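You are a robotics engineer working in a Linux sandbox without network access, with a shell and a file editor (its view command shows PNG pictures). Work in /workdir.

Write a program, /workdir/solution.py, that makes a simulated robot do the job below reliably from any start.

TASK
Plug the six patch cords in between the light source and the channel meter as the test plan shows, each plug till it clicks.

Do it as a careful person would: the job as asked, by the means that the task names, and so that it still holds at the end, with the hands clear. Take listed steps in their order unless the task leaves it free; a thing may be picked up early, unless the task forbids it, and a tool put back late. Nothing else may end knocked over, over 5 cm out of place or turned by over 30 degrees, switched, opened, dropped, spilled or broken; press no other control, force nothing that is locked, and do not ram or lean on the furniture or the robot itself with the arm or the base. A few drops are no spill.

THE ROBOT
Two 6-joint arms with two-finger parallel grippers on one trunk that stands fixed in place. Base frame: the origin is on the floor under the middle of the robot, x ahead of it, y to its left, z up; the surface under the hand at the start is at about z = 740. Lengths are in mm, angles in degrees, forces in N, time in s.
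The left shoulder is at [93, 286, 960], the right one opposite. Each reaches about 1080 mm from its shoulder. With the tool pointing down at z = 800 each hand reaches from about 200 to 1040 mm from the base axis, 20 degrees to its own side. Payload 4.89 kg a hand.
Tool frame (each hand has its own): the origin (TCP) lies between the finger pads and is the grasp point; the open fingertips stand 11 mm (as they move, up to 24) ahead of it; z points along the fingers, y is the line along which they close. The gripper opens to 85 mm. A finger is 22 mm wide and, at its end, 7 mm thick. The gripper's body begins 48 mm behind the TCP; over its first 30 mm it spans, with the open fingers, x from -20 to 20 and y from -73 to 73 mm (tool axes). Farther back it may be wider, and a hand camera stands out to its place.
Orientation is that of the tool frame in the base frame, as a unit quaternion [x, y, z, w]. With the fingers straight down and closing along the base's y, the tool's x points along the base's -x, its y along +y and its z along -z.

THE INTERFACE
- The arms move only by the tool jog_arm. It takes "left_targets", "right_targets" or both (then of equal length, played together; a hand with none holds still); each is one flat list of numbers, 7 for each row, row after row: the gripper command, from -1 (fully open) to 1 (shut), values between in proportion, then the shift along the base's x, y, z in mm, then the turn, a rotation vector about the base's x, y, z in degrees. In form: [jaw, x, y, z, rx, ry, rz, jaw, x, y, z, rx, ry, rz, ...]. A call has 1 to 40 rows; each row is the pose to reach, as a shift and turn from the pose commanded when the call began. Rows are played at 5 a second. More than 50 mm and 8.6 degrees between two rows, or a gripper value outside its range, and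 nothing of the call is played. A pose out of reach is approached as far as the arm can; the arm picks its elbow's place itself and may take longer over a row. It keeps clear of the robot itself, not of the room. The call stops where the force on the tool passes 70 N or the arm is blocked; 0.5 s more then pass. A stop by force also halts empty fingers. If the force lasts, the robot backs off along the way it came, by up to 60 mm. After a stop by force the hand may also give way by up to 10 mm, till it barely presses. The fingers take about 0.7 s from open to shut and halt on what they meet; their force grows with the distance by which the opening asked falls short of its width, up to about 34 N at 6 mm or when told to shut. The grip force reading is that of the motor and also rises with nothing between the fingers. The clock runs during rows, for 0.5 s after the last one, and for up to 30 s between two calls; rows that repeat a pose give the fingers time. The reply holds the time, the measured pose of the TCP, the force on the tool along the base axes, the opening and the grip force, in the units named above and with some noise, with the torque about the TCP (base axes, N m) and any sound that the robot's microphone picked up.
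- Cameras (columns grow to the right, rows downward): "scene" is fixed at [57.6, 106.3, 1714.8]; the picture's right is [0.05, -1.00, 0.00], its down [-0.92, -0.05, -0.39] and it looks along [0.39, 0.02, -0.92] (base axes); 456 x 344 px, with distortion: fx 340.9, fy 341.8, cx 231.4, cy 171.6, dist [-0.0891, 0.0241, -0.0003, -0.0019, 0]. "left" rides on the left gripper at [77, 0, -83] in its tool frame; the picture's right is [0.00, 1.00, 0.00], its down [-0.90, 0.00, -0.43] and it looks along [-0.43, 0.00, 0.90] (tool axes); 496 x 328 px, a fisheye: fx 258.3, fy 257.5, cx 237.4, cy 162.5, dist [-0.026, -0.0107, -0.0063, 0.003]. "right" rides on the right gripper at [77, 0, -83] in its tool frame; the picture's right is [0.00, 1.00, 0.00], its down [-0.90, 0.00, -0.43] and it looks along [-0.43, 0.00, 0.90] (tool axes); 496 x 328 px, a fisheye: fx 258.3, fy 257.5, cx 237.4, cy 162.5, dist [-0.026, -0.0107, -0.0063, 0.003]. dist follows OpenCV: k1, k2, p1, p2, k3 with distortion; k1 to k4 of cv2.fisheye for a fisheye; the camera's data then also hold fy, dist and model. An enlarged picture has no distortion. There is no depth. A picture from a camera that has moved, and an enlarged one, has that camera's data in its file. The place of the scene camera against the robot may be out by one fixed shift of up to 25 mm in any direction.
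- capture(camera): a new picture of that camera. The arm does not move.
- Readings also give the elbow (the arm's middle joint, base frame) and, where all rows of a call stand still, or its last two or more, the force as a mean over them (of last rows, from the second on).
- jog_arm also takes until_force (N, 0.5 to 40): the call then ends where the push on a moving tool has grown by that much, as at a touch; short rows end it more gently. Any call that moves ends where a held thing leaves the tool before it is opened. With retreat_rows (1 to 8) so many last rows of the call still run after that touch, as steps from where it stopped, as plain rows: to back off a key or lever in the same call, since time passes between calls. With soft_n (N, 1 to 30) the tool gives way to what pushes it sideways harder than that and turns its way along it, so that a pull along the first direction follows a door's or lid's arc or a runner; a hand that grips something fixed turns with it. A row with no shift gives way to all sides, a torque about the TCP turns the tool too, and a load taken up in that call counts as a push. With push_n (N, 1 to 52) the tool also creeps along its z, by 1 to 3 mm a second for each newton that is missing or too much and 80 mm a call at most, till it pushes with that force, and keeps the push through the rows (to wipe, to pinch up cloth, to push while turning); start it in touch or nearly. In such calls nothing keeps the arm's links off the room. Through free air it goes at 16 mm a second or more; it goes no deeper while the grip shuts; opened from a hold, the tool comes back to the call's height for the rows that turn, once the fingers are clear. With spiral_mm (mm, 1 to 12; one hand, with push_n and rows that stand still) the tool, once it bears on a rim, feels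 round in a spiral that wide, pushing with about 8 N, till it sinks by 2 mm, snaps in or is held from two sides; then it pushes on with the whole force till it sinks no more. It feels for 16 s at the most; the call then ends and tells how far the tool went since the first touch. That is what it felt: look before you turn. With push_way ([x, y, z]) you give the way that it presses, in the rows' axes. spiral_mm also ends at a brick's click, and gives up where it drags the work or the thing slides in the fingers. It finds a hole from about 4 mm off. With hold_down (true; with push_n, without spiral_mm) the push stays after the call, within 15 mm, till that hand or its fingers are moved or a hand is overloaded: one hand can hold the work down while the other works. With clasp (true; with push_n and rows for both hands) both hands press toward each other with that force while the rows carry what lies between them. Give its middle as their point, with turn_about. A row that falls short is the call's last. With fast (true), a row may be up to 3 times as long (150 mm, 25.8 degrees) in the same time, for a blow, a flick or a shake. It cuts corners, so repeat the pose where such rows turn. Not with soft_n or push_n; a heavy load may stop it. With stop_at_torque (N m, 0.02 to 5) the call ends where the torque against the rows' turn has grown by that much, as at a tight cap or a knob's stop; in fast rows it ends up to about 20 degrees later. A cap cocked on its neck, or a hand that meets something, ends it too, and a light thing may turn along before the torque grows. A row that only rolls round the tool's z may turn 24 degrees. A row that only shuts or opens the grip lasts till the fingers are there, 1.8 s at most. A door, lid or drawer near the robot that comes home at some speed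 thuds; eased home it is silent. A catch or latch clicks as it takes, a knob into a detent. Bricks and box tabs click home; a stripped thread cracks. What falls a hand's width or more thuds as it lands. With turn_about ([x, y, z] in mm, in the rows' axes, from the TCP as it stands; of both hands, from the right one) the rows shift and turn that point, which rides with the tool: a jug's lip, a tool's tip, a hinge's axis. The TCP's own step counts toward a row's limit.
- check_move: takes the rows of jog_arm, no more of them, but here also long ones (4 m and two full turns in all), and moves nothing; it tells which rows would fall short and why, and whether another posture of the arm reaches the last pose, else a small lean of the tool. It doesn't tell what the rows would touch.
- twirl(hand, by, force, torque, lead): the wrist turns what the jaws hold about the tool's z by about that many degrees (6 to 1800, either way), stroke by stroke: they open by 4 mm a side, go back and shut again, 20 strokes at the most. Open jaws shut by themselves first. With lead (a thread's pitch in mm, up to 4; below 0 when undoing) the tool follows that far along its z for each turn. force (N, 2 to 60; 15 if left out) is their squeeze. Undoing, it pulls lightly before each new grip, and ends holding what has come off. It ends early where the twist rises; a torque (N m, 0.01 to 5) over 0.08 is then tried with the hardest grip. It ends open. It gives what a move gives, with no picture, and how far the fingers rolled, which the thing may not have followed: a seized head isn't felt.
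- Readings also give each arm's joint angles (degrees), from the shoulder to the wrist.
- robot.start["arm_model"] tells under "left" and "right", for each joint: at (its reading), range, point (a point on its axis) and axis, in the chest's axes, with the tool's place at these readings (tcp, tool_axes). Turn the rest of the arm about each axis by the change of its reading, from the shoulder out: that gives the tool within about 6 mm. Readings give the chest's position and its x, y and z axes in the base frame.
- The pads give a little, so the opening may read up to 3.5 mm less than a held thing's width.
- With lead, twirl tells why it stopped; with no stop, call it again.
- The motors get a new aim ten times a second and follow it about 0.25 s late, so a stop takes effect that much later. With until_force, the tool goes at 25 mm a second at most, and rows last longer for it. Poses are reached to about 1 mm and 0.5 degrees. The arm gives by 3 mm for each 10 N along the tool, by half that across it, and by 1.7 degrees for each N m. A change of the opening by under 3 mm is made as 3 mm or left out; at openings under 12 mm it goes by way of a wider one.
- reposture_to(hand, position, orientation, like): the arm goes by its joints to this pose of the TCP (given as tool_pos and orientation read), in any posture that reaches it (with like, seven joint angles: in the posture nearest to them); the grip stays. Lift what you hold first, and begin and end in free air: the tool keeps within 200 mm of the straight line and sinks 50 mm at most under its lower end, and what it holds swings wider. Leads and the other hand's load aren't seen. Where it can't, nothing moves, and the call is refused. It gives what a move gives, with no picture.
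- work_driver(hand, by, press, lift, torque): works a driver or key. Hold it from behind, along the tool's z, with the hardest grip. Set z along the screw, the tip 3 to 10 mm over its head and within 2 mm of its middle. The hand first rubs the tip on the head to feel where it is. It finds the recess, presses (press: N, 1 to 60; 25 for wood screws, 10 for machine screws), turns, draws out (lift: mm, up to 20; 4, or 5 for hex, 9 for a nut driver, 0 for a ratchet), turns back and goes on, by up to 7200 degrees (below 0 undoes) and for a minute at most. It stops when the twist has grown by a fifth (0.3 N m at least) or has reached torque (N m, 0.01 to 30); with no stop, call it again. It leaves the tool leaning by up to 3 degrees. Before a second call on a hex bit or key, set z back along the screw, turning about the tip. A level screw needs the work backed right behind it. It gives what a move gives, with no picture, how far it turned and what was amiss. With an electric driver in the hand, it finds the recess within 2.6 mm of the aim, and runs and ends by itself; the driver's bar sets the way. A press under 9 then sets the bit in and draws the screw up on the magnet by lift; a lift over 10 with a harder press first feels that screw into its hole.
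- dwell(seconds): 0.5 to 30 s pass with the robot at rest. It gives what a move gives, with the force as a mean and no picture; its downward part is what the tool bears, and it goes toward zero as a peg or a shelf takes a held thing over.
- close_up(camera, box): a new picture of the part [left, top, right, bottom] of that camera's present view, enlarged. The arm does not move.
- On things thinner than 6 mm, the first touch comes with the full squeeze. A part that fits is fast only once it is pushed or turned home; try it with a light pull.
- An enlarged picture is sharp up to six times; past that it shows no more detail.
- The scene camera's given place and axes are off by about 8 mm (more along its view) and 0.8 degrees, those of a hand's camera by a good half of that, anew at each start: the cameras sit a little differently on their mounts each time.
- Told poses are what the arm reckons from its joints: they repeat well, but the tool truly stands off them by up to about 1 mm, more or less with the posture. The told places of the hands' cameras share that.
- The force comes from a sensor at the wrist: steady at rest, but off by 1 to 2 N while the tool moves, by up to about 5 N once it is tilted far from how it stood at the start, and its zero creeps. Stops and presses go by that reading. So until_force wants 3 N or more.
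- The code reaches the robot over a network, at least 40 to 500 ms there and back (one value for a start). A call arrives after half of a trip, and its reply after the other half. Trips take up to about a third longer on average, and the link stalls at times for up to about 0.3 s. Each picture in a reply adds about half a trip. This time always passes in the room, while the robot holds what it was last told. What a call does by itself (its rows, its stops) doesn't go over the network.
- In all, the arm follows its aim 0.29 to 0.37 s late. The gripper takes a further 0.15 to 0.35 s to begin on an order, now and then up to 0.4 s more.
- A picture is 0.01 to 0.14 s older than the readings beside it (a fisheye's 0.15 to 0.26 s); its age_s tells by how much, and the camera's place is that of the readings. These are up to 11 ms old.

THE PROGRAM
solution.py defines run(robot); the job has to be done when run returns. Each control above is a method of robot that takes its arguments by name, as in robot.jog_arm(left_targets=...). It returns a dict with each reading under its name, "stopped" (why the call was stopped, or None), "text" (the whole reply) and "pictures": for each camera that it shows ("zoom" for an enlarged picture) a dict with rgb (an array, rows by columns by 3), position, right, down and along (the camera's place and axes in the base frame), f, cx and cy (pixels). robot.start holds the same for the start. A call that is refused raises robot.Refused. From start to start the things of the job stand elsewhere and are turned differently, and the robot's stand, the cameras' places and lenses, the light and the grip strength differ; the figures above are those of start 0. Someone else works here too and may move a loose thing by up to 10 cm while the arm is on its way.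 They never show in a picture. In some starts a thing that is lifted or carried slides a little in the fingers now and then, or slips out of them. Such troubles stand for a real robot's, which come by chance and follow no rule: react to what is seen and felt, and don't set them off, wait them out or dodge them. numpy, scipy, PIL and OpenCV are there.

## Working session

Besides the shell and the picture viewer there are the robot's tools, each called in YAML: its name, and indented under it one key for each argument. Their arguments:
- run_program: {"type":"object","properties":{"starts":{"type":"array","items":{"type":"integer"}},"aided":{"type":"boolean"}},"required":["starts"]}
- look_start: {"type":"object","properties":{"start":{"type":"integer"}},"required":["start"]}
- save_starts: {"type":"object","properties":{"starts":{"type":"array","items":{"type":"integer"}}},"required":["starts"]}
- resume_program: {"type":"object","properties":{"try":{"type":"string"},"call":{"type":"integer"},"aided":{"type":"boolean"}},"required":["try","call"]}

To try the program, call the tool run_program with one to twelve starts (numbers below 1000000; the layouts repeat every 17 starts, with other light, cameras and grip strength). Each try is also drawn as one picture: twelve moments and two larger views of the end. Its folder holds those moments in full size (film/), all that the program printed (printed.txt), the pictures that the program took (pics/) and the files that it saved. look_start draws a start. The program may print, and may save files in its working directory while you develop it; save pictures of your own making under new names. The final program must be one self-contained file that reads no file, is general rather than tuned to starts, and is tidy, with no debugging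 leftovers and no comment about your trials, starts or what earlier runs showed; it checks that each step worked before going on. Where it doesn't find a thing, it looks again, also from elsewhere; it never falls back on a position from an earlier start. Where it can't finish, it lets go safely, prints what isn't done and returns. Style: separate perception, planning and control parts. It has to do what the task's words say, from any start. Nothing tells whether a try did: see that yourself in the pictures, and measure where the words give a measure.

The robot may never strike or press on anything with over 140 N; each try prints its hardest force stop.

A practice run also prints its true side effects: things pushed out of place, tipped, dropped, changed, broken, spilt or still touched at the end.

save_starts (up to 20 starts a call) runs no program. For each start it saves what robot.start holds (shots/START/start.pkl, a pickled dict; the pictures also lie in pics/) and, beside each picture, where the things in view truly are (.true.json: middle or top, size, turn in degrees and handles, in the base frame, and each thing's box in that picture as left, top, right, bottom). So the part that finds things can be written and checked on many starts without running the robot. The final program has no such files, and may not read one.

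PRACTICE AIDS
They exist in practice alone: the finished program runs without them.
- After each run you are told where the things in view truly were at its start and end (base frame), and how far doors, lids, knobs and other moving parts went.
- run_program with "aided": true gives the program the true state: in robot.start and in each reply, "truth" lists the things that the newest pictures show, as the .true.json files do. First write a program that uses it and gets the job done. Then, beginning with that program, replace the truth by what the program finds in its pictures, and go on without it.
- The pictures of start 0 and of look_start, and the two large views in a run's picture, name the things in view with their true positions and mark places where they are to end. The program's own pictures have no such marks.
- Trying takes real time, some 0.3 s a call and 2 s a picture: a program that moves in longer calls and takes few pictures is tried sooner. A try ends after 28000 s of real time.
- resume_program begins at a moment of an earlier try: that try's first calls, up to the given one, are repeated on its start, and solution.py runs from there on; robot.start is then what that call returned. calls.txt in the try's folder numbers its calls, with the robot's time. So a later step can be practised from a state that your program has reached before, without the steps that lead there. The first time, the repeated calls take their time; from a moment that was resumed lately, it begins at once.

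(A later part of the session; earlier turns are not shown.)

```bash
cd /workdir && cat src/m_arm.py src/o_hand.py
```

```text
# ----------------------------------------------------------------------------------------------
# Control: one arm
# ----------------------------------------------------------------------------------------------
FULL_OPENING = 85.0
CLEAR_Z = BENCH_Z + 150.0


class Setback(Exception):
    """A step did not work out."""


def require(condition, trouble):
    if not condition:
        raise Setback(trouble)


class Arm:
    """Keeps track of one arm's commanded and measured state, moves it and takes its pictures."""

    def __init__(self, robot, side):
        self.robot, self.side = robot, side
        self.sounds = ""
        self.note(robot.start)
        self.aim = self.pose
        self.jaw = self.opening
        self.lens = robot.start["pictures"][side]
        self.camera = self.pose.inverse @ View(self.lens).told
        self.mount = IDENTITY
        self.sight_error = IDENTITY

    def note(self, reply):
        side = self.side
        self.pose = Pose(np.array(reply[f"{side}_tool_pos"], float),
                         Rotation.from_quat(reply[f"{side}_orientation"]).as_matrix())
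        self.force = np.array(reply.get(f"{side}_mean force", reply[f"{side}_wrist_force"]), float)
        self.opening = float(reply[f"{side}_opening"])
        self.sounds += str(reply.get("heard") or "")
        self.stopped = reply.get("stopped")

    def heard(self, sound):
        """Whether that sound has been picked up since this was last asked."""
        picked_up, self.sounds = sound in self.sounds, self.sounds.replace(sound, "")
        return picked_up

    def rows(self, poses):
        jaw = float(np.clip(1 - 2 * self.jaw / FULL_OPENING, -1, 1))
        return [float(value) for pose in poses for value in
                (jaw, *(pose.p - self.aim.p), *Rotation.from_matrix(pose.R @ self.aim.R.T).as_rotvec(degrees=True))]

    def reaches(self, *targets):
        reply = self.robot.check_move(**{f"{self.side}_targets": self.rows(targets)})
        return "fall short" not in reply["text"]

    def move(self, *targets, step=45.0, rest=0, jaw=None, **options):
        """Go through the poses in straight lines. Returns False if the move was stopped on its way."""
        if jaw is not None:
            self.jaw = jaw
        poses, last = [], self.aim
        for target in targets or [self.aim]:
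            twist = Rotation.from_matrix(target.R @ last.R.T).as_rotvec()
            count = max(1, int(np.ceil(max(np.linalg.norm(target.p - last.p) / step,
                                           np.degrees(np.linalg.norm(twist)) / 8.0))))
            poses += [Pose(last.p + (target.p - last.p) * k / count,
                           Rotation.from_rotvec(twist * k / count).as_matrix() @ last.R) for k in range(1, count + 1)]
            last = target
        poses += [last] * rest
        for first in range(0, len(poses), 40):
            part = poses[first:first + 40]
            self.note(self.robot.jog_arm(**{f"{self.side}_targets": self.rows(part)}, **options))
            if self.stopped:
                self.aim = self.halt_on([self.aim] + part) if "row's line" in self.stopped else self.pose
                break
            self.aim = self.pose if "push_n" in options else part[-1]
        astray = Rotation.from_matrix(self.pose.R @ self.aim.R.T).magnitude()
        if np.linalg.norm(self.pose.p - self.aim.p) > 12.0 or np.degrees(astray) > 4.0:
            self.aim = self.pose
            return False
        return not self.stopped

    def feel(self, *targets, limit=7.0, step=8.0, rest=0):
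        """Like `move`, but slowly, and it ends at a touch or where a cord comes taut."""
        return self.move(*targets, step=step, rest=rest, until_force=limit)

    def settle(self, target):
        """Make up for the little by which the tool has missed a pose."""
        for _ in range(2):
            if np.linalg.norm(target.p - self.pose.p) > 0.25:
                self.move(target @ self.pose.inverse @ self.aim, rest=2)

    def travel(self, target, jaw=None):
        """Go as near to a pose as the arm can, by way of a height that is clear of everything."""
        stops = [pose.at_height(CLEAR_Z) for pose in (self.aim, target) if pose.p[2] < CLEAR_Z]
        self.move(*stops, target, rest=1, jaw=jaw)
        require(not self.stopped, "the arm was stopped on its way")
        self.aim = self.pose

    def grip(self, opening):
        self.move(jaw=opening, rest=2)

    def halt_on(self, poses):
        """After a stop the commanded pose lies on the rows' line, as far along as the tool got."""
        best = self.pose
        nearest = 3.0
        for a, b in zip(poses, poses[1:]):
            line = b.p - a.p
            share = np.clip((self.pose.p - a.p) @ line / max(line @ line, 1e-9), 0, 1)
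            distance = np.linalg.norm(a.p + share * line - self.pose.p)
            if distance < nearest:
                nearest = distance
                best = Pose(a.p + share * line, a.R if np.allclose(a.R, b.R) else self.pose.R)
        return best

    def viewpoint(self, target, yaw, dip, distance, raised=0.0):
        """The tool pose whose camera sees `target` from that heading and dip, `raised` above the picture's middle."""
        lean = np.degrees(np.arccos(self.camera.R[2, 2]))
        axes = tool_axes(yaw, 90.0 - dip - lean + raised)
        sight = heading(yaw) * np.cos(np.radians(dip)) - UP * np.sin(np.radians(dip))
        return Pose(np.asarray(target, float) - sight * distance - axes @ (self.camera @ self.mount).p, axes)

    def look(self, points, margin=4):
        """An enlarged picture of the part of the view that holds the points."""
        lens = View(self.lens)
        pixels = lens.pixels((self.pose @ self.camera @ self.mount).inverse(points))
        low, high = pixels.min(axis=0) - margin, pixels.max(axis=0) + margin
        half = np.minimum(np.maximum((high - low) / 2, 41), lens.size / 2 - 1)
        middle = np.clip((low + high) / 2, half, lens.size - 1 - half)
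        box = [int(round(v)) for v in (*(middle - half), *(middle + half))]
        reply = self.robot.close_up(camera=self.side, box=box)
        self.sounds += str(reply.get("heard") or "")
        return View(reply["pictures"]["zoom"], self.mount)


# ----------------------------------------------------------------------------------------------
# Control: handling plugs
# ----------------------------------------------------------------------------------------------
PLUG_WIDTH, PLUG_THICKNESS = 2 * BODY_HALF[0], 2 * BODY_HALF[1]
CARRY_RISE, STAND_OFF = 55.0, 12.0
# The stages of a push: the gap aimed at (the arm gives), the force allowed, and the gap due for going on.
PUSHES = [(6.0, 9.0, 9.7), (-6.0, 23.0, 6.0), (-9.5, 31.0, 0.0)]
IN_HAND = grid([-48, 30], [-8, 8], [-5, 8])


@dataclass
class Hold:
    """A plug between the fingers: how it lay, and its pose in tool axes."""
    plug: Plug
    pose: Pose
    on_edge: bool

    def tool(self, plug_pose):
        """The tool pose that brings the plug to a pose."""
        return plug_pose @ self.pose.inverse

    def gap(self, tool, seat):
        """How far the plug stands out of a seat with the tool at that pose."""
        return -(seat.inverse @ tool @ self.pose).p[0]


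def squared(pose):
    """A plug's pose in tool axes once the pads have centred and squared it."""
    along = pose.R[:, 0] * [1, 0, 1] / np.hypot(pose.R[0, 0], pose.R[2, 0])
    across = np.array([0.0, -np.sign(along[0]), 0.0])
    return Pose(pose(PLUG_MIDDLE) * [1, 0, 1], np.column_stack([along, across, np.cross(along, across)])).nudged(-PLUG_MIDDLE)


def close_on(arm, plug, grip, route):
    """Come in along a route and shut the fingers on a plug; higher up, if they catch a cord beside it."""
    dbg("route", len(route), [(np.round((plug.pose.inverse @ pose.nudged([0, 0, FINGER_REACH])).p - PLUG_MIDDLE).tolist(), o) for pose, o in route[1:2]], "grip", euler(grip.pose), grip.opening)  #DBG
    for pose, opening in route:
        if opening != arm.jaw:
            arm.grip(opening)
        arm.feel(pose)
        require(np.linalg.norm(arm.pose.p - pose.p) < 8.0, "something is in the fingers' way")
    if arm.aim.p[2] > grip.pose.p[2] + 14:
        arm.feel(grip.pose.shifted(UP * 13), rest=1)
    arm.feel(grip.pose, limit=5.0, step=3.0, rest=2)
    for _ in range(2):
        miss = arm.pose.p - grip.pose.p
        dbg("down", miss, arm.force, bool(arm.stopped))  #DBG
        require(miss[2] < 6.5 and np.hypot(*miss[:2]) < 3.5, "the fingers do not get down beside the plug")
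        arm.grip(0.0)
        dbg("closed", arm.opening)  #DBG
        if min(abs(arm.opening - size) for size in (PLUG_WIDTH, PLUG_THICKNESS)) < 0.9:
            return Hold(plug, squared(arm.pose.inverse @ plug.pose), arm.opening < PLUG_THICKNESS + 0.9)
        require(arm.opening > PLUG_THICKNESS, "the fingers missed the plug")
        arm.grip(grip.opening)
        arm.move(arm.aim.shifted(UP * 3.3), rest=1)
    raise Setback("the plug is not gripped cleanly")


def work_free(arm, hold, distance):
    """Draw a gripped plug backward till no cord arches over it any more. Returns a view of it."""
    back, low = -heading(hold.plug.pose.yaw), arm.aim.p[2] + 5.0
    for shift in (distance, 30.0, 30.0):
        if shift:
            arm.feel(arm.aim.at_height(low), arm.aim.at_height(low).shifted(back * shift), rest=1)
        view = arm.look((arm.pose @ hold.pose)(IN_HAND))
        dbg("free", shift, cord_over(view, hold.plug.colour, arm.pose @ hold.pose))  #DBG
        if cord_over(view, hold.plug.colour, arm.pose @ hold.pose) < 0.05:
            return view
    raise Setback("a cord lies across the plug")


def measure_hold(arm, hold, view):
    """Measure how a plug sits in the fingers. One that lay flat also tells by how much a picture alone errs."""
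    guesses = [(arm.pose @ hold.pose).nudged([x, 0, 0]) for x in (0, -4, 4, -8, 8)]
    as_it_lay, _ = best_fit([view], hold.plug.colour, guesses, [3, 2, 0, 0, 0, 0.5], held=True)
    pictured, share = fit_held(view, hold.plug.colour, as_it_lay)
    require(share > 0.3, "the plug is not seen in the fingers")
    error = pictured.inverse @ as_it_lay
    dbg("gripped", (guesses[0].inverse @ as_it_lay).p, share, "err", error.p, euler(error))  #DBG
    if hold.plug.lies_flat and abs(error(PLUG_MIDDLE)[2]) < 1.2 and abs(error.pitch) < 3.0:
        arm.sight_error = error
    hold.pose = arm.pose.inverse @ pictured @ arm.sight_error


def check_hold(arm, hold):
    """Follow a plug that has slid in the fingers. Returns the view of it."""
    require(abs(arm.opening - PLUG_WIDTH) < 1.0, "the plug has slipped out")
    before = arm.pose @ hold.pose @ arm.sight_error.inverse
    view = arm.look(before(IN_HAND))
    now, share = fit_held(view, hold.plug.colour, before)
    marks = grid([BOOT_END, 0, TIP_LENGTH], [0], [0])
    slide = np.abs(view.project(now(marks)) - view.project(before(marks)))[:, 1] * view.mm_per_pixel(now(marks))
    dbg("inhand", (before.inverse @ now).p, euler(before.inverse @ now), share, "slide", slide)  #DBG
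    require(share > 0.3, "the plug is not seen in the fingers")
    if slide.max() > 0.45:
        hold.pose = arm.pose.inverse @ now @ arm.sight_error
    return view


def carry(arm, scene, target):
    """Carry a plug over the cords to a tool pose, keeping away from the panels on the way."""
    z = max(target.p[2], SOCKET_Z + 60.0)
    stops = [arm.aim.shifted(UP * 15)]
    stops += [pose.shifted([-max(70.0 - scene.room(pose.p), 0.0), 0, 0]).at_height(z) for pose in (arm.aim, target)]
    done = arm.feel(*stops, target.at_height(z), target, step=12.0, rest=1)
    dbg("carried", arm.opening, arm.force, arm.sounds, arm.stopped)  #DBG
    require(arm.opening > PLUG_THICKNESS - 1.0, "the plug has slipped out")
    require(done, "the cord holds the plug back")


def before_socket(scene, hold, socket, gap, rise=0.0):
    """The tool pose that has the plug's tips `gap` in front of its socket."""
    return hold.tool(scene.seat(socket).nudged([-TIP_LENGTH - gap, 0, rise]))


def bring_to(arm, scene, hold, socket):
    """Carry a plug to its socket, wherever the instrument now stands."""
    for _ in range(3):
        carry(arm, scene, before_socket(scene, hold, socket, STAND_OFF + 2, CARRY_RISE))
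        if locate_panel(arm, scene, socket[0], [(arm.pose @ hold.pose)(PLUG_HULL)]) < 7.0:
            return
    raise Setback("the instrument does not stay in its place")


def line_up(arm, scene, hold, socket):
    """Set the plug in line with its socket, by a picture that shows both."""
    for _ in range(3):
        require(arm.feel(before_socket(scene, hold, socket, STAND_OFF), rest=2), "something lies in front of the socket")
        sat = hold.pose
        view = check_hold(arm, hold)
        home = before_socket(scene, hold, socket, -TIP_LENGTH)
        fingertips = (scene.seat(socket).inverse @ home)([-FINGER_HALF_WIDTH, 0, FINGER_REACH])
        require(abs(home.pitch + 15) < 15 and fingertips[0] < -0.5, "the plug has slid too far in the fingers")
        if hold.pose is sat:
            break
    panel = scene.panels[socket[0]]
    hiding = [(arm.pose @ hold.pose)(PLUG_HULL), *scene.seated()]
    seen, share = refine_panel([view], panel, [0, 2, 2, 0, 0, 0], hiding, (1.2, 0.6), [socket[1]])
    dbg("socket", (panel.inverse @ seen).p, share)  #DBG
    require(share > 0.25, "the socket is not seen in front of the plug")
    scene.panels[socket[0]] = seen.at_height(SOCKET_Z)
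    ready = before_socket(scene, hold, socket, 2.0)
    require(arm.feel(ready, step=4.0, rest=2), "something lies in front of the socket")
    arm.settle(ready)


def push_in(arm, hold, seat):
    """Push a lined-up plug in till it clicks: gently into the mouth, then home in one steady movement."""
    way, idle = seat.R[:, 0], arm.force
    arm.heard("snap")
    dbg("start", (seat.inverse @ arm.pose @ hold.pose).p, euler(seat.inverse @ arm.pose @ hold.pose))  #DBG
    for aim_gap, limit, due_gap in PUSHES:
        spare = max(limit + (arm.force - idle) @ way, 3.0)
        arm.feel(arm.aim.shifted(way * max(hold.gap(arm.aim, seat) - aim_gap, 0.0)), limit=spare, step=1.2, rest=2)
        dbg("  push", (seat.inverse @ arm.pose @ hold.pose).p, (arm.force - idle) @ seat.R, arm.sounds, bool(arm.stopped))  #DBG
        clicked = arm.heard("snap")
        if clicked or hold.gap(arm.pose, seat) > due_gap:
            break
    arm.move(arm.aim.shifted(way * min((arm.pose.p - arm.aim.p) @ way, 0.0)), rest=1)
    return clicked


def feel_for_socket(arm, hold, seat):
    """Find the opening by touch, and put the miss down to how the plug sits in the fingers."""
    arm.move(rest=6, push_n=8, spiral_mm=3, push_way=[float(v) for v in seat.R[:, 0]])
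    tip = (seat.inverse @ arm.pose @ hold.pose)([TIP_LENGTH, 0, 0])
    dbg("spiral", tip, arm.stopped)  #DBG
    if tip[0] > 3.0:
        hold.pose = hold.pose.nudged(-np.clip(tip * [0, 1, 1], -2.5, 2.5))


def draw_back(arm, hold, seat):
    """Draw a plug that has not clicked straight out of its socket."""
    arm.move(arm.aim.shifted(-seat.R[:, 0] * max(TIP_LENGTH + STAND_OFF - hold.gap(arm.pose, seat), 0.0)), step=1.2, rest=1)


def insert(arm, scene, hold, socket):
    """Bring a held plug to its socket and plug it in; where it sticks, draw it back and line it up anew."""
    for attempt in range(4):
        bring_to(arm, scene, hold, socket)
        line_up(arm, scene, hold, socket)
        seat = scene.seat(socket)
        if push_in(arm, hold, seat):
            return
        if attempt and hold.gap(arm.pose, seat) > TIP_LENGTH - 2.0:
            feel_for_socket(arm, hold, seat)
        draw_back(arm, hold, seat)
    raise Setback("the plug did not click")


def let_go(arm):
    """Open the fingers a little and draw them up and away."""
    arm.grip(WORK_OPENING)
    back = arm.aim.R[:, 2] * [-1, -1, 0]
    arm.feel(arm.aim.shifted(UP * 25 + back * 20), limit=10.0)
    arm.move(arm.aim.shifted(UP * 45), rest=1)


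def set_down(arm):
    """Lower what the fingers hold till something bears it, and let go."""
    lowest = arm.aim(hand_points(WORK_OPENING))[:, 2].min()
    arm.feel(arm.aim.shifted(-UP * max(lowest - BENCH_Z - 0.5, 0.0)), limit=4.0, step=3.0)
    let_go(arm)


def lay_down(arm, scene, hold, attempt):
    """Lay the held plug down in the open. One on its edge is rolled past its balance, to fall flat."""
    rolls = np.array([45.0, -45.0]) * (-1) ** attempt if hold.on_edge else [0.0]
    for tool in plan_landings(scene, hold.plug, hold.pose, rolls):
        if arm.reaches(tool.shifted(UP * 60), tool):
            dbg("lay", (tool @ hold.pose)(PLUG_MIDDLE), euler(tool @ hold.pose))  #DBG
            carry(arm, scene, tool.shifted(UP * 20))
            return set_down(arm)
    raise Setback("there is no room to lay the plug down")


def drag(arm, grip, shift):
    """Pinch a cord where it lies and draw it along, with its plug in tow."""
    arm.travel(grip.hover, grip.opening)
    require(arm.feel(grip.pose.shifted(UP * 10)), "something is in the fingers' way")
    arm.feel(grip.pose, limit=4.0, step=1.5)
    arm.move(arm.aim.at_height(arm.pose.p[2] + 0.6), jaw=0.0, rest=3)
    dbg("pinched", arm.opening, arm.pose.p - grip.pose.p, arm.force)  #DBG
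    lifted = arm.aim.shifted(UP * 12)
    arm.feel(lifted, lifted.shifted(shift), limit=5.0)
    arm.feel(arm.aim.at_height(grip.pose.p[2] + 5), limit=4.0)
    let_go(arm)
```

```bash
cd /workdir && cat src/n_look.py src/p_job.py
```

```text
# ----------------------------------------------------------------------------------------------
# Control: looking round
# ----------------------------------------------------------------------------------------------
BENCH_MIDDLE = np.array([590.0, 30.0, SOCKET_Z])
SOCKET_ROW = grid([-8, 8], [-112, 112], [-15, 30])
AROUND_PLUG = grid([-55, 25], [-20, 20], [0])


def find_panels(arm):
    """Where the two socket rows are, the left one first."""
    for ahead, yaw, dip, distance in [(0, 0, 48, 400), (0, 0, 35, 400), (80, 12, 42, 420), (-60, -12, 55, 420)]:
        middle = BENCH_MIDDLE + [ahead, 0, 0]
        arm.travel(arm.viewpoint(middle, yaw, dip, distance, 5), FULL_OPENING)
        views = [arm.look(middle + grid([-130, 130], [y - 140, y + 140], [0])) for y in (-260, 0, 260)]
        rows = find_rows(views, middle, (150, 320), span(-18, 18, 1.5), 2)
        dbg("rows", *[a for pose, scores in rows for a in (pose.p, pose.yaw, scores)])  #DBG
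        if all(np.median(scores) > 0.15 for _, scores in rows):
            return sorted((pose for pose, _ in rows), key=lambda pose: -pose.p[1])
    raise Setback("the two instruments were not found")


def study_panel(arm, panel):
    """Calibrate the arm's camera on a panel. Returns the panel's exact pose and its labels."""
    views = []
    for yaw, dip, distance in [(0, 62, 230), (35, 45, 230), (20, 28, 240), (-20, 28, 240), (-35, 45, 230), (0, 40, 200)]:
        pose = arm.viewpoint(panel.p, panel.yaw + yaw, dip, distance, 4)
        if views:
            require(arm.move(pose, rest=1) or not arm.stopped, "the arm was stopped on its way")
        else:
            arm.travel(pose, FULL_OPENING)
        views.append(arm.look(panel(SOCKET_ROW)))
    found = calibrate(views, panel)
    require(found is not None, "the camera could not be calibrated")
    arm.mount, panel = found
    last = View(views[-1].picture, arm.mount)
    panel, share = refine_panel([last], panel, [0.5, 0.5, 0, 0, 0, 0.2], reaches=(1.0,))
    dbg("cal", arm.side, arm.mount.p, euler(arm.mount), panel.p, panel.yaw, share)  #DBG
    require(share > 0.4, "the instrument has moved")
    return panel, read_labels(last, panel)


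def read_card(arm, middle, labels):
    centre = middle + CARD_PLACE + [20, 0, 35]
    for aside, dip, distance in [(0, 28, 440), (0, 35, 520), (-80, 22, 460), (80, 22, 460)]:
        arm.travel(arm.viewpoint(centre + [0, aside, 0], 0, dip, distance, 10), FULL_OPENING)
        plan = read_plan(arm.look(centre + grid([0], [aside - 240, aside + 240], [-130, 130])), middle, labels)
        if plan:
            return plan
    raise Setback("the test plan could not be read")


def locate_panel(arm, scene, index, hiding=()):
    """Measure a panel anew from where the arm is. Returns how far it has moved."""
    old = scene.panels[index]
    hiding = [*hiding, *scene.seated()]
    slack = [3, 3, 0, 0, 0, 2]
    view = arm.look(old(grid([-8, 8], [-108, 108], [-14, 14])))
    near, _ = find_rows([view], old.p, (8, 8), old.yaw + span(-4, 4, 1))[0]
    panel, share = max((refine_panel([view], guess, slack, hiding) for guess in (old, near)), key=lambda fit: fit[1])
    if share < 0.4 or not row_ends(view, panel):
        view = arm.look(old(grid([-110, 110], [-220, 220], [0])))
        far, _ = find_rows([view], old.p, (110, 110), old.yaw + span(-30, 30, 1.5))[0]
        panel, share = refine_panel([arm.look(far(SOCKET_ROW))], far, slack)
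    dbg("panel", index, (old.inverse @ panel).p, panel.yaw - old.yaw, share)  #DBG
    require(share > 0.3, "an instrument is not where it was")
    scene.panels[index] = panel
    return np.linalg.norm(panel(SOCKET_ROW) - old(SOCKET_ROW), axis=1).max()


def look_over_bench(arm, scene):
    """Find the loose plugs and chart the cords."""
    middle = np.array([scene.middle[0] - 105, scene.middle[1], BENCH_Z])
    views, masks = [], []
    for y in np.array([250, 0, -250]) * (1 if arm.pose.p[1] > middle[1] else -1):
        arm.travel(arm.viewpoint(middle + [0, y, 0], 0, 84, 520, 14), FULL_OPENING)
        views.append(arm.look(middle + grid([-215, 215], [y - 200, y + 200], [0]), 0))
        masks.append(views[-1].clear_of(scene.cases() + scene.seated(), 2))
    scene.chart = Chart(views, masks, middle[:2] - [215, 450], middle[:2] + [215, 450])
    scene.loose = []
    for colour in HUES:
        found = []
        for view, mask in zip(views, masks):
            for plug in find_plugs(view, colour, mask):
                zone = plug.pose(PLUG_MIDDLE + np.pad(finger_zone(WORK_OPENING, 1.5), ((0, 0), (0, 1))))
                plug.clutter = float(ramp(view.sample(clutter_layer(view, plug, mask, 3.0), zone).mean(), 0.0, 0.04))
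                found.append(plug)
        found = [plug for plug in distinct(found) if plug.score > 0.8 or plug.score > 0.45 and not any(
            other.colour == colour and np.linalg.norm(other.middle - plug.middle) < 15 for other in scene.mistaken)]
        scene.loose += found[:len(scene.waiting(colour))]
    dbg("overview", " ".join(f"{p.colour[:2]}{p.score:.2f}/{p.clutter:.1f}({p.middle[0]:.0f},{p.middle[1]:.0f},{p.pose.yaw:.0f})" for p in scene.loose))  #DBG


def look_from_above(arm, scene, plug):
    """A close view from above, and the plug as it shows in it."""
    arm.travel(arm.viewpoint(plug.middle, 0, 84, 240, 14), WORK_OPENING)
    view = arm.look(plug.middle + grid([-65, 65], [-65, 65], [0]))
    near = [other for other in find_plugs(view, plug.colour, view.clear_of(scene.cases() + scene.seated(), 2))
            if np.linalg.norm(other.middle - plug.middle) < 20 and other.score > 0.5]
    if not near:
        scene.mistaken.append(plug)
        raise Setback("no plug is seen there")
    dbg("above", near[0].middle, euler(near[0].pose), near[0].score)  #DBG
    return view, near[0]


def look_from_behind(arm, scene, above, plug, hover):
    """A second view, from over a grip, tells how the plug lies."""
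    arm.travel(hover)
    seen = measure_lying(above, arm.look(plug.pose(AROUND_PLUG)), plug)
    dbg("behind", seen.middle, euler(seen.pose), seen.score, seen.lies_flat)  #DBG
    if seen.score < 0.3:
        scene.mistaken.append(plug)
        raise Setback("the plug is not where it was seen")
    return seen


def look_at_seats(arm, scene, index, seated_gap):
    """How far the right plug stands out of each socket of a panel, or None. What is amiss gets a second look."""
    gaps = dict.fromkeys(socket for socket in sorted(scene.plan) if socket[0] == index)
    for dip in (58, 72, 45):
        doubtful = [socket for socket, gap in gaps.items() if gap is None or gap >= seated_gap]
        if dip != 58 and not scene.plugged.intersection(doubtful):
            break
        panel = scene.panels[index]
        arm.travel(arm.viewpoint(panel([-15, 0, 0]), panel.yaw, dip, 230, 6), FULL_OPENING)
        locate_panel(arm, scene, index)
        for socket in doubtful:
            seat = scene.seat(socket)
            gap = measure_gap(arm.look(seat(grid([-52, 4], [-12, 12], [-5, 5]))), scene.plan[socket], seat)
            gaps[socket] = min((value for value in (gap, gaps[socket]) if value is not None), default=None)
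    return gaps


# ----------------------------------------------------------------------------------------------
# Control: the job
# ----------------------------------------------------------------------------------------------
PARKED = {"left": Pose(np.array([420.0, 540.0, 1090.0]), tool_axes(0, 0)),
          "right": Pose(np.array([420.0, -540.0, 1090.0]), tool_axes(0, 0))}
MOST_ROUNDS, MOST_TRIES = 19, 6
SEATED_GAP = 2.5


class Job:
    def __init__(self, robot):
        self.arms = {side: Arm(robot, side) for side in PARKED}
        self.arm = self.arms["right"]
        self.scene = Scene()
        self.hold = None
        self.tries = Counter()
        self.troubles = {}
        self.finished = False

    def use(self, arm):
        """Only one arm is over the bench at a time."""
        if arm is not self.arm:
            self.arm.travel(PARKED[self.arm.side], FULL_OPENING)
            self.arm = arm
        return arm

    def arms_for(self, *points):
        """Both arms, the one first that suits these places; the arm at work keeps on where both do."""
        aside = np.mean([point[1] for point in points]) + (60 if self.arm.side == "left" else -60)
        return [self.arms[side] for side in (("left", "right") if aside > 0 else ("right", "left"))]

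    def attempt(self, subject, step, *arguments):
        """Do a step; after a setback, note it and get the hand clear. Returns whether the step worked."""
        try:
            step(*arguments)
            return True
        except Setback as trouble:
            dbg("SETBACK", trouble)  #DBG
            self.troubles[subject] = str(trouble)
            self.recover()
            return False

    def recover(self):
        """Put down what the hand holds and get it clear."""
        arm, scene, hold = self.arm, self.scene, self.hold
        self.hold = None
        if hold is not None and arm.opening > PLUG_THICKNESS - 1.0:
            plug = arm.pose @ hold.pose
            if plug.p[2] > BENCH_Z + 25:
                near = max(60.0 - scene.room(plug.p), 0.0)
                arm.feel(arm.aim.shifted([-near, 0, 0]), limit=20.0, step=3.0)
                with suppress(Setback):
                    return lay_down(arm, scene, hold, self.tries[hold.plug.colour])
            set_down(arm)
        elif arm.aim.p[2] < CLEAR_Z:
            let_go(arm)

    def survey(self):
        """Find the instruments, calibrate both cameras and read the test plan."""
        panels, labels = find_panels(self.use(self.arms["left"])), [None, None]
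        for index, arm in enumerate(self.arms.values()):
            panels[index], labels[index] = study_panel(self.use(arm), panels[index])
        self.scene.panels = panels
        self.scene.plan = read_card(self.arm, self.scene.middle, labels)

    def hindrance(self, plug, socket):
        """What speaks against doing this plug now. One that is hemmed in is freed first, while there is room."""
        grips = insertion_grips(self.scene, plug)
        hemmed_in, crowded = abs(plug.pose.yaw) < MOST_YAW and not grips, bool(grips) and grips[0].crowded
        other_arm = self.arms_for(plug.middle, self.scene.seat(socket).p)[0] is not self.arm
        tries = self.tries[plug.colour]
        return (0.8 * plug.clutter + 1.2 * crowded + 6 * max(0.8 - plug.score, 0) + 0.1 * other_arm
                - 8.0 * (hemmed_in and tries < 3) + 0.7 * max(tries - 2, 0) + 100 * (tries >= MOST_TRIES))

    def open_colours(self):
        return [colour for colour in HUES if self.scene.waiting(colour) and self.tries[colour] < MOST_TRIES]

    def advance(self):
        """Plug in one plug, or bring one to where it can be taken."""
        look_over_bench(self.arm, self.scene)
        plug, socket = choose_task(self.scene, self.hindrance)
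        if plug is not None and plug.colour in self.open_colours():
            colour = plug.colour
        else:
            plug, colour = None, min(self.open_colours(), key=self.tries.__getitem__)
        self.tries[colour] += 1
        dbg("=====", colour, socket, "try", self.tries[colour])  #DBG
        if plug is None:
            self.attempt(colour, self.search, colour)
        else:
            self.attempt(colour, self.connect, plug, socket)

    def search(self, colour):
        """A plug that is not seen on the bench may stick in a socket; else its cord leads to it."""
        if self.tries[colour] % 2 == 0 or not self.inspect():
            self.draw_out(colour, None)

    def find_grip(self, arms, plug, socket):
        """The best grip that one of the arms reaches, that arm, and whether it serves to plug the plug in."""
        scene = self.scene
        for arm, grip in itertools.product(arms, insertion_grips(scene, plug)):
            home = scene.seat(socket) @ squared(grip.pose.inverse @ plug.pose).inverse
            if self.use(arm).reaches(grip.pose.shifted(UP * 100), grip.pose, grip.hover, home.shifted(UP * CARRY_RISE), home):
                return grip, arm, True
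        for arm, grip in itertools.product(arms, shifting_grips(scene, plug)):
            if self.use(arm).reaches(grip.pose.shifted(UP * 100), grip.pose):
                return grip, arm, False
        return None, None, False

    def connect(self, plug, socket):
        scene, attempt = self.scene, self.tries[plug.colour] - 1
        grip, arm, _ = self.find_grip(self.arms_for(plug.middle, scene.seat(socket).p), plug, socket)
        if grip is None or attempt % 3 == 2 and plug.clutter > 0.5:
            return self.draw_out(plug.colour, plug)
        view, seen = look_from_above(arm, scene, plug)
        seen = look_from_behind(arm, scene, view, seen, grip.pose.shifted(seen.middle - plug.middle + UP * HOVER_HEIGHT))
        scene.loose = scene.others(plug)
        grip, _, serves = self.find_grip([arm], seen, socket)
        if grip is None:
            return self.draw_out(seen.colour, seen)
        clutter = clutter_layer(view, seen, view.clear_of(scene.cases(), 2), 1.5)
        hold = self.hold = close_on(arm, seen, grip, plan_approach(scene, view, clutter, seen, grip, attempt))
        view = work_free(arm, hold, overhang(view, clutter, seen))
        if serves and not hold.on_edge:
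            measure_hold(arm, hold, view)
            insert(arm, scene, hold, socket)
            self.leave_in(socket)
        else:
            lay_down(arm, scene, hold, attempt)
            self.hold = None

    def leave_in(self, socket):
        self.hold = None
        self.scene.plugged.add(socket)
        self.tries[self.scene.plan[socket]] = 0
        let_go(self.arm)

    def draw_out(self, colour, plug):
        """Draw a plug that is hemmed in, covered or out of sight into the open by its cord."""
        for grip, shift in plan_drags(self.scene, colour, plug)[:8]:
            for arm in self.arms_for(grip.pose.p):
                if self.use(arm).reaches(grip.pose.shifted(UP * 100), grip.pose, grip.pose.shifted(shift)):
                    dbg("drag", arm.side, grip.pose.p, euler(grip.pose), shift)  #DBG
                    self.scene.mistaken.clear()
                    return drag(arm, grip, shift)
        raise Setback("the plug can be taken neither by its body nor by its cord")

    def press_home(self, socket, gap):
        """Grip a plug that sticks in its socket without being fast, and push it in till it clicks."""
        arm, scene, seat = self.arm, self.scene, self.scene.seat(socket)
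        plug = Plug(scene.plan[socket], seat.nudged([-gap, 0, 0]), 1.0)
        grip = Grip(grip_at(plug.middle, tool_axes(seat.yaw, TILTS[0]), depth=2.0), WORK_OPENING)
        arm.travel(grip.hover, grip.opening)
        hold = self.hold = close_on(arm, plug, grip, [])
        if not push_in(arm, hold, seat):
            draw_back(arm, hold, seat)
            insert(arm, scene, hold, socket)
        self.leave_in(socket)

    def inspect(self):
        """Look at every socket and press home what is not fast. Returns whether anything was amiss."""
        scene, amiss = self.scene, False
        for index, panel in enumerate(scene.panels):
            arm = self.use(self.arms_for(panel.p)[0])
            gaps = look_at_seats(arm, scene, index, SEATED_GAP)
            dbg("inspect", index, {s[1]: g and round(float(g), 1) for s, g in gaps.items()})  #DBG
            for socket, gap in gaps.items():
                sits = gap is not None and gap < SEATED_GAP
                if (not sits) if socket in scene.plugged else gap is not None:
                    amiss = True
                    scene.plugged.discard(socket)
                    if gap is not None:
                        self.attempt(scene.plan[socket], self.press_home, socket, gap)
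        return amiss

    def work(self):
        if any(self.attempt("bench", self.survey) for _ in range(3)):
            for _ in range(MOST_ROUNDS):
                if self.open_colours():
                    self.attempt("bench", self.advance)
                elif self.attempt("bench", self.finish) and self.finished:
                    break
        with suppress(Setback):
            self.arm.travel(PARKED[self.arm.side], FULL_OPENING)
        self.report()

    def finish(self):
        self.finished = not self.inspect()

    def report(self):
        scene = self.scene
        if not scene.plan:
            print(f"Not done: no cord is plugged in, since {self.troubles['bench']}.")
        for socket in sorted(set(scene.plan) - scene.plugged):
            colour = scene.plan[socket]
            print(f"Not done: the {colour} cord is not in socket {socket[1] + 1} from the left on the "
                  f"{('left', 'right')[socket[0]]} instrument; {self.troubles.get(colour, 'it was not got to')}.")
        if scene.plan and len(scene.plugged) == len(scene.plan):
            print("All six cords are plugged in as the test plan shows.")


def run(robot):
    Job(robot).work()
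```

```bash
cd /workdir && cat src/b_view.py src/d_plugs.py
```

```text
# ----------------------------------------------------------------------------------------------
# Perception: pictures
# ----------------------------------------------------------------------------------------------
def ramp(value, low, high):
    return np.clip((value - low) / (high - low), 0.0, 1.0)


class View:
    """A picture with its camera. `mount` is the camera's true pose in the pose that is told."""

    def __init__(self, picture, mount=IDENTITY):
        self.picture = picture
        axes = np.array([picture["right"], picture["down"], picture["along"]], float).T
        self.told = Pose(np.array(picture["position"], float), Rotation.from_matrix(axes).as_matrix())
        self.pose = self.told @ mount
        self.size = np.array(picture["rgb"].shape[1::-1])
        self.focal = np.array([picture["f"], picture.get("fy", picture["f"])], float)
        self.centre = np.array([picture["cx"], picture["cy"]], float)
        self.colours = {}

    def pixels(self, local):
        """Pixels of points that are given in the camera's axes."""
        if self.picture.get("model") == "fisheye":
            radius = np.hypot(local[..., 0], local[..., 1]) + 1e-9
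            angle = np.arctan2(radius, local[..., 2])
            bent = angle * np.polyval([*np.asarray(self.picture["dist"])[3::-1], 1.0], angle ** 2)
            return local[..., :2] * (bent / radius)[..., None] * self.focal + self.centre
        return local[..., :2] / np.maximum(local[..., 2:], 1e-3) * self.focal + self.centre

    def project(self, points):
        return self.pixels(self.pose.inverse(points))

    def on_level(self, pixels, z):
        """Where the rays of an enlarged picture's pixels meet the height z."""
        flat = (np.asarray(pixels, float) - self.centre) / self.focal
        rays = np.concatenate([flat, np.ones_like(flat[..., :1])], -1) @ self.pose.R.T
        return self.pose.p + rays * (z - self.pose.p[2]) / rays[..., 2:]

    def shows(self, pixels, margin=0):
        return np.all((pixels >= margin) & (pixels <= self.size - 1 - margin), axis=-1)

    def clear_of(self, solids, margin=0):
        """A layer that is 0 where the convex solids (given by their corners) are seen, and 1 elsewhere."""
        mask = np.ones(self.size[::-1], np.uint8)
        for solid in solids:
            if np.all(self.pose.inverse(solid)[:, 2] > 20):
                cv2.fillConvexPoly(mask, cv2.convexHull(np.rint(self.project(solid)).astype(np.int32)), 0)
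        return cv2.erode(mask, np.ones((2 * margin + 1, 2 * margin + 1), np.uint8)).astype(np.float32)

    def mm_per_pixel(self, point):
        return self.pose.inverse(point)[..., 2] / self.focal[0]

    @staticmethod
    def read(layer, pixels, outside=0.0):
        return ndimage.map_coordinates(layer, [pixels[..., 1], pixels[..., 0]], order=1, cval=outside)

    def sample(self, layer, points, outside=0.0):
        return self.read(layer, self.project(points), outside)

    @cached_property
    def rgb(self):
        return cv2.GaussianBlur(np.asarray(self.picture["rgb"], np.float32) / 255, (0, 0), 0.8)

    @cached_property
    def hsv(self):
        return np.moveaxis(cv2.cvtColor(self.rgb, cv2.COLOR_RGB2HSV), -1, 0)

    @cached_property
    def grey(self):
        return self.rgb.mean(axis=2)

    @cached_property
    def whiteness(self):
        return self.rgb.min(axis=2)

    @cached_property
    def pale(self):
        """Rises from the bench to a plug's white and cream parts."""
        return (self.whiteness + self.rgb[..., :2].min(axis=2)) / 2

    @cached_property
    def light(self):
        """How surely each pixel is white or cream, from 0 to 1."""
        bench = np.percentile(self.pale, 35)
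        return ramp(self.pale, bench + 0.08, bench + 0.25) * ramp(self.hsv[1], 0.45, 0.32)

    @cached_property
    def teal(self):
        return self.rgb[..., 1] - self.rgb[..., 0]

    @cached_property
    def bezel(self):
        hue, saturation, _ = self.hsv
        return ramp(np.abs(hue - HUES["aqua"]), 24, 12) * ramp(saturation, 0.15, 0.4)

    def tint(self, name):
        """The saturation of all that has roughly a cord's hue, in light and shade alike."""
        if ("tint", name) not in self.colours:
            hue, _, value = self.hsv
            near = ramp(np.abs(wrap(hue - HUES[name])), 55, 40)
            self.colours["tint", name] = near * (value - self.whiteness) / (value + 0.08)
        return self.colours["tint", name]

    def colour(self, name):
        """How surely each pixel has a cord's colour, from 0 to 1."""
        if name not in self.colours:
            hue, saturation, value = self.hsv
            if name in ("orange", "yellow"):
                # Where red is clipped, orange drifts toward yellow; yellow clips in green as well.
                border = 37 + 9 * ramp(value, 0.96, 0.995) * ramp(self.rgb[..., 1], 0.88, 0.8)
                hue = wrap(hue)
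                near = (ramp(hue, 0, 10) * ramp(hue - border, 2, -2) if name == "orange"
                        else ramp(hue, 80, 66) * ramp(hue - border, -2, 2))
            else:
                width = {"green": 30, "aqua": 20, "blue": 20, "violet": 35}[name]
                near = ramp(np.abs(hue - HUES[name]), width, width - 8)
            least = {"orange": 0.38, "yellow": 0.3, "blue": 0.33}.get(name, 0.22)
            self.colours[name] = (near * ramp(saturation, least, least + 0.13) * ramp(value, 0.1, 0.2))
        return self.colours[name]


@dataclass
class Edges:
    """Edge points seen in one view: each model point belongs on the line through `pixels` across `normals`."""
    view: View
    points: np.ndarray
    pixels: np.ndarray
    normals: np.ndarray
    mm_per_pixel: np.ndarray
    sought: int

    def misfit(self, pose, mount=None):
        camera = self.view.pose if mount is None else self.view.told @ mount
        seen = self.view.pixels((camera.inverse @ pose)(self.points))
        return np.sum((seen - self.pixels) * self.normals, axis=1) * self.mm_per_pixel


def find_edges(view, layer, pose, points, along, outward, reach, contrast):
    """Look from model edge points, across the edge, for the steepest fall of a layer toward the outside."""
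    at = view.project(pose(points))
    tangent = view.project(pose(points + 0.1 * along)) - at
    normals = tangent[:, ::-1] * [1, -1] / (np.linalg.norm(tangent, axis=1, keepdims=True) + 1e-9)
    normals *= np.sign(np.sum((view.project(pose(points + 0.1 * outward)) - at) * normals, axis=1))[:, None]
    scale = view.mm_per_pixel(pose(points))
    if not len(points):
        return Edges(view, points, at, normals, scale, 0)
    count = int(np.ceil(2 * max(reach / np.median(scale), 1.5))) + 3
    steps = np.arange(-count, count + 1) * 0.5
    lines = at[:, None] + steps[:, None] * normals[:, None]
    side = normals[:, None, ::-1] * [1, -1]
    profile = sum(view.read(layer, lines + k * side, np.nan) for k in (-1.5, 0, 1.5)) / 3
    fall = np.nan_to_num(profile[:, :-4] - profile[:, 4:])
    best = 1 + np.argmax(fall[:, 1:-1], axis=1)
    before, peak, after = (fall[np.arange(len(fall)), best + k] for k in (-1, 0, 1))
    good = (peak > contrast) & (peak >= before) & (peak >= after) & view.shows(at, 3)
    offset = steps[best + 2] + 0.25 * (before - after) / np.minimum(before - 2 * peak + after, -1e-6)
    return Edges(view, points[good], (at + offset[:, None] * normals)[good], normals[good], scale[good], len(points))


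def fit_pose(pose, edges, slack, softness, pivot=(0, 0, 0)):
    """Move a pose onto the edges. `slack` is how far each of its six coordinates may be off (0: fixed)."""
    slack = np.asarray(slack, float)
    free = slack > 0

    def moved(values):
        step = np.zeros(6)
        step[free] = values
        return pose.nudged(step[:3], step[3:], pivot)

    def residuals(values):
        trial = moved(values)
        misfit = np.concatenate([e.misfit(trial) for e in edges])
        return np.concatenate([damped(misfit / softness), values / slack[free]])

    return moved(least_squares(residuals, np.zeros(free.sum()), max_nfev=30).x)


def damped(residuals):
    """Residuals whose squares follow the Cauchy loss, so that stray edges count little."""
    return np.sign(residuals) * np.sqrt(np.log1p(residuals ** 2))


def agreement(edges, pose):
    """The share of the edge points sought that were found where the pose has them."""
    found = sum(np.sum(np.abs(e.misfit(pose)) < np.maximum(0.3, 0.8 * e.mm_per_pixel)) for e in edges)
    return float(found / max(sum(e.sought for e in edges), 1))


# ----------------------------------------------------------------------------------------------
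# Perception: plugs
# ----------------------------------------------------------------------------------------------
def slab(xs, half):
    return grid(xs, [-half[0], half[0]], [-half[1], half[1]])


def hoop(x, radius):
    angles = np.linspace(0, 2 * np.pi, 16, endpoint=False)
    return np.stack([np.full(16, x), radius * np.cos(angles), radius * np.sin(angles)], axis=1)


BODY = np.vstack([slab([0, 1.8 - BODY_LENGTH], BODY_HALF), slab([-BODY_LENGTH], (5.5, 4.2))])
TIPS = np.vstack([slab([0, TIP_LENGTH - 1.4], TIP_HALF), slab([TIP_LENGTH], (4.8, 1.6))])
BOOT = np.vstack([hoop(-BODY_LENGTH, 3.5), hoop(-31.0, 3.3), hoop(BOOT_END, 2.05)])


@dataclass(eq=False)
class Plug:
    colour: str
    pose: Pose
    score: float
    clutter: float = 0.0

    @property
    def middle(self):
        return self.pose(PLUG_MIDDLE)

    @property
    def roll(self):
        """How far it is turned about its axis from lying flat, be it on one broad face or the other."""
        return float((np.degrees(np.arctan2(self.pose.R[2, 1], self.pose.R[2, 2])) + 90) % 180 - 90)

    @property
    def on_edge(self):
        return abs(self.roll) > 55.0

    @property
    def lies_flat(self):
        return abs(self.middle[2] - RESTING_Z) < 1.3 and abs(self.pose.pitch) < 3.0 and abs(self.roll) < 10.0


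def silhouette(view, pose, part):
    """Points on the outline of a convex part as the view sees it, with the directions along and out of it."""
    corners = part[cv2.convexHull(view.project(pose(part)).astype(np.float32), returnPoints=False).ravel()]
    points, along = [], []
    for a, b in zip(corners, np.roll(corners, -1, axis=0)):
        length = np.linalg.norm(b - a)
        count = max(1, int(length / 1.2))
        points += [a + (b - a) * (k + 0.5) / count for k in range(count)]
        along += [(b - a) / length] * count
    points = np.array(points)
    return points, np.array(along), points - part.mean(axis=0)


def plug_edges(view, colour, pose, reach, held):
    """The plug's outline in a view. A held plug is mirrored in the pads, so its sides are left out."""
    points, along, outward = silhouette(view, pose, BODY)
    sure = np.abs(along[:, 1]) > (0.9 if held else -1.0)
    edges = [find_edges(view, view.tint(colour), pose, points[sure], along[sure], outward[sure], reach, 0.06)]
    off_body = view.clear_of([pose(BODY)], 3)
    for part in (TIPS, BOOT):
        points, along, outward = silhouette(view, pose, part)
        sure = view.sample(off_body, pose(points)) > 0.99
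        edges.append(find_edges(view, view.pale, pose, points[sure], along[sure], outward[sure], reach, 0.05))
    return edges


def refine_plug(views, colour, pose, slack, held=False, reaches=(2.5, 1.2, 0.6)):
    """Fit a plug's pose to its outline; returns it with the share of the outline that agrees."""
    for reach in reaches:
        edges = [e for view in views for e in plug_edges(view, colour, pose, reach, held)]
        pose = fit_pose(pose, edges, slack, reach / 4, PLUG_MIDDLE)
    return pose, agreement(edges, pose)


def best_fit(views, colour, guesses, slack, held=False):
    return max((refine_plug(views, colour, guess, slack, held) for guess in guesses), key=lambda fit: fit[1])


def fit_held(view, colour, guess):
    """The pose of a plug between the pads, where it can slide and pitch."""
    slack = [2, 0.5, 2, 0, 6, 0]
    fit = refine_plug([view], colour, guess, slack, held=True)
    if fit[1] > 0.6:
        return fit
    guesses = [guess.nudged([x, 0, z], [0, pitch, 0], PLUG_MIDDLE) for x, z, pitch in grid([-4, 0, 4], [-3, 0, 3], [-12, 0, 12])]
    return best_fit([view], colour, guesses, slack, held=True)


def plug_scores(view, colour, places):
    """How much a plug of that colour seems to lie at each (x, y, yaw) of its middle."""
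    def mean(layer, xs, ys):
        return view.sample(layer, placed(grid(xs, ys) - PLUG_MIDDLE[:2], places, RESTING_Z)).mean(axis=1)

    own, light = view.colour(colour), view.light
    body = mean(own, [-24, -17, -10, -3], [-4, 0, 4]) - mean(own, [-23, -13, -3], [-12, 12]) - mean(own, [5], [-4, 4])
    tips = mean(light, [5, 8], [-4, -2, 2, 4]) - mean(light, [15], [-3, 3])
    boot = mean(light, [-32, -36, -40], [0]) - mean(light, [-33, -39], [-5.5, 5.5])
    return 0.5 * body + 0.25 * tips + 0.25 * boot


def find_plugs(view, colour, shown):
    """The plugs of one colour that lie on the bench, in the part of the view that `shown` marks."""
    scale = view.mm_per_pixel(view.on_level(view.size / 2, BENCH_Z))
    own = (view.colour(colour) * shown).astype(np.float32)
    density, around = (cv2.GaussianBlur(own, (0, 0), width / scale) for width in (3.5, 10.0))
    blobs = density - around
    peaks = np.argwhere((density > 0.5) & (blobs > 0.2) & (blobs == ndimage.maximum_filter(blobs, int(16 / scale))))
    plugs = []
    for row, column in sorted(peaks, key=lambda peak: -blobs[tuple(peak)])[:10]:
        best = np.append(view.on_level([column, row], RESTING_Z)[:2], 0.0)
        for shifts, turns in ((span(-12.5, 12.5, 2.5), np.arange(-180, 180, 10)), (span(-2.4, 2.4, 0.8), span(-8, 8, 2))):
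            places = best + grid(shifts, shifts, turns)
            scores = plug_scores(view, colour, places)
            best = places[scores >= scores.max() - 0.01]
            best = best[np.argmin(np.linalg.norm(best - best.mean(axis=0), axis=1))]
        pose = level_pose(*best[:2], RESTING_Z, best[2]).nudged(-PLUG_MIDDLE)
        plugs.append(Plug(colour, pose, float(scores.max())))
    return distinct(plugs)


def distinct(plugs):
    """The plugs, best first, without second sightings."""
    kept = []
    for plug in sorted(plugs, key=lambda plug: -plug.score):
        if all(plug.colour != k.colour or np.linalg.norm(plug.middle - k.middle) > 11.0 for k in kept):
            kept.append(plug)
    return kept


def measure_lying(above, behind, plug):
    """A plug's exact pose from two views; its score is the agreement. Its cord may hold it rolled or tail up."""
    def fitted(attitudes):
        guesses = [plug.pose.nudged([0, 0, rise], [0, dip, 0], PLUG_MIDDLE).nudged(twist=[roll, 0, 0])
                   for rise, dip, roll in attitudes]
        return Plug(plug.colour, *best_fit([above, behind], plug.colour, guesses, [3, 3, 3, 15, 10, 10]))

    found = fitted([(0, 0, 0)])
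    if found.score < 0.7 or not found.lies_flat:
        found = fitted([(0, 0, 0), (3, 0, 0), (6, 0, 0)]
                       + [(abs(dip) / 3.2 + rise, dip, roll) for dip in (-10, 0, 11, 22)
                          for roll, rise in ((0, 0), (30, 2.6), (-30, 2.6), (60, 3.1), (-60, 3.1), (90, 1.5))])
    if found.lies_flat:
        level = level_pose(*found.pose.p[:2], RESTING_Z, found.pose.yaw)
        found.pose = refine_plug([behind], plug.colour, level, [1, 1, 0, 0, 0, 2], reaches=(1.2, 0.6))[0]
    return found


def measure_gap(view, colour, seat):
    """How far a plug stands out of its seat, or None where no plug of that colour is in it."""
    guesses = [seat.nudged([-gap, 0, 0]) for gap in (0.0, 3.5, 7.0, 10.0)]
    pose, share = best_fit([view], colour, guesses, [3, 1, 0, 0, 0, 1])
    top = view.sample(view.tint(colour), pose(grid(span(-23, -3, 4), [-4, 0, 4], [BODY_HALF[1]])))
    dbg("gap", colour, (seat.inverse @ pose).p, share, np.mean(top > 0.15))  #DBG
    return -(seat.inverse @ pose).p[0] if share > 0.35 and np.mean(top > 0.15) > 0.5 else None


def clutter_layer(view, plug, shown, margin):
    """Where cords and other plugs are seen, leaving out the plug itself and the root of its cord."""
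    own = [plug.pose(BODY), plug.pose(slab([BOOT_END - 30, BOOT_END], (6, 3)))]
    outside = view.clear_of(own, int(np.ceil(margin / view.mm_per_pixel(plug.middle))))
    layer = np.max([view.colour(name) * (outside if name == plug.colour else 1) for name in HUES], axis=0)
    return cv2.morphologyEx((layer * shown).astype(np.float32), cv2.MORPH_OPEN,
                            np.ones((max(2, int(1.3 / view.mm_per_pixel(plug.middle))),) * 2, np.uint8))


def cord_over(view, colour, pose):
    """The share of a plug's body and tips that a cord of another colour hides."""
    top = pose(np.vstack([grid(span(-25, 0, 1), span(-5, 5, 1), [BODY_HALF[1]]), grid(span(3, 8, 1), span(-4, 4, 1), [TIP_HALF[1]])]))
    others = [name for name in HUES if abs(wrap(HUES[name] - HUES[colour])) > 40]
    return float(np.mean(np.max([view.sample(view.colour(name), top) for name in others], axis=0) > 0.5))


class Chart:
    """The cords' colours over a part of the bench, as seen from above in one or more views."""
    STEP, STRIDE = 1.5, 6.0

    def __init__(self, views, shown, low, high):
        self.low = np.asarray(low, float)
        axes = [np.arange(a, b, self.STEP) for a, b in zip(low, high)]
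        self.cells = grid(*axes, [BENCH_Z + 2.0]).reshape(len(axes[0]), len(axes[1]), 3)
        aside = [np.where(view.shows(view.project(self.cells), 2),
                          np.linalg.norm(self.cells - view.pose.p, axis=-1), np.inf) for view in views]
        nearest = np.argmin(aside, axis=0)
        self.layers = {name: np.choose(nearest, [view.sample(view.colour(name) * mask, self.cells)
                                                 for view, mask in zip(views, shown)]) for name in HUES}

    def read(self, layer, points):
        index = (np.asarray(points)[..., :2] - self.low) / self.STEP
        return ndimage.map_coordinates(layer, np.moveaxis(index, -1, 0), order=1)

    def bight(self, colour):
        """The hindmost point of the longest thin thing of a colour: where its cord turns back."""
        mask = self.layers[colour] > 0.5
        labels, count = ndimage.label(mask & ~ndimage.binary_opening(mask, np.ones((5, 5))), np.ones((3, 3)))
        longest = 1 + np.argmax(np.bincount(labels.ravel(), minlength=2)[1:])
        return self.cells[labels == longest][0, :2] if count else self.low

    def trace(self, colour, start, length):
        """Places (x, y, yaw) a stride apart along a cord, from one on it. It is followed on under other cords."""
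        layer = ramp(ndimage.gaussian_filter(self.layers[colour], 1.0), 0.0, 0.6)
        bends = np.array([0, -6, 6, -14, 14, -26, 26])
        paths = (np.asarray(start, float) + grid([-2, 0, 2], [-2, 0, 2], [0]))[:, None]
        scores = np.zeros(len(paths))
        for _ in range(int(length / self.STRIDE)):
            before, bend = np.repeat(np.arange(len(paths)), len(bends)), np.tile(bends, len(paths))
            places = paths[before, -1] + np.outer(bend, [0, 0, 1])
            places[:, :2] = placed(np.array([[self.STRIDE, 0.0]]), places, 0.0)[:, 0, :2]
            scores = scores[before] + self.read(layer, places) - (bend / 45.0) ** 2
            order = np.argsort(-scores)
            _, firsts = np.unique(np.rint(places[order] / [1.5, 1.5, 10]), axis=0, return_index=True)
            kept = order[np.sort(firsts)[:600]]
            paths, scores = np.concatenate([paths[before[kept]], places[kept, None]], axis=1), scores[kept]
        return paths[0]
```

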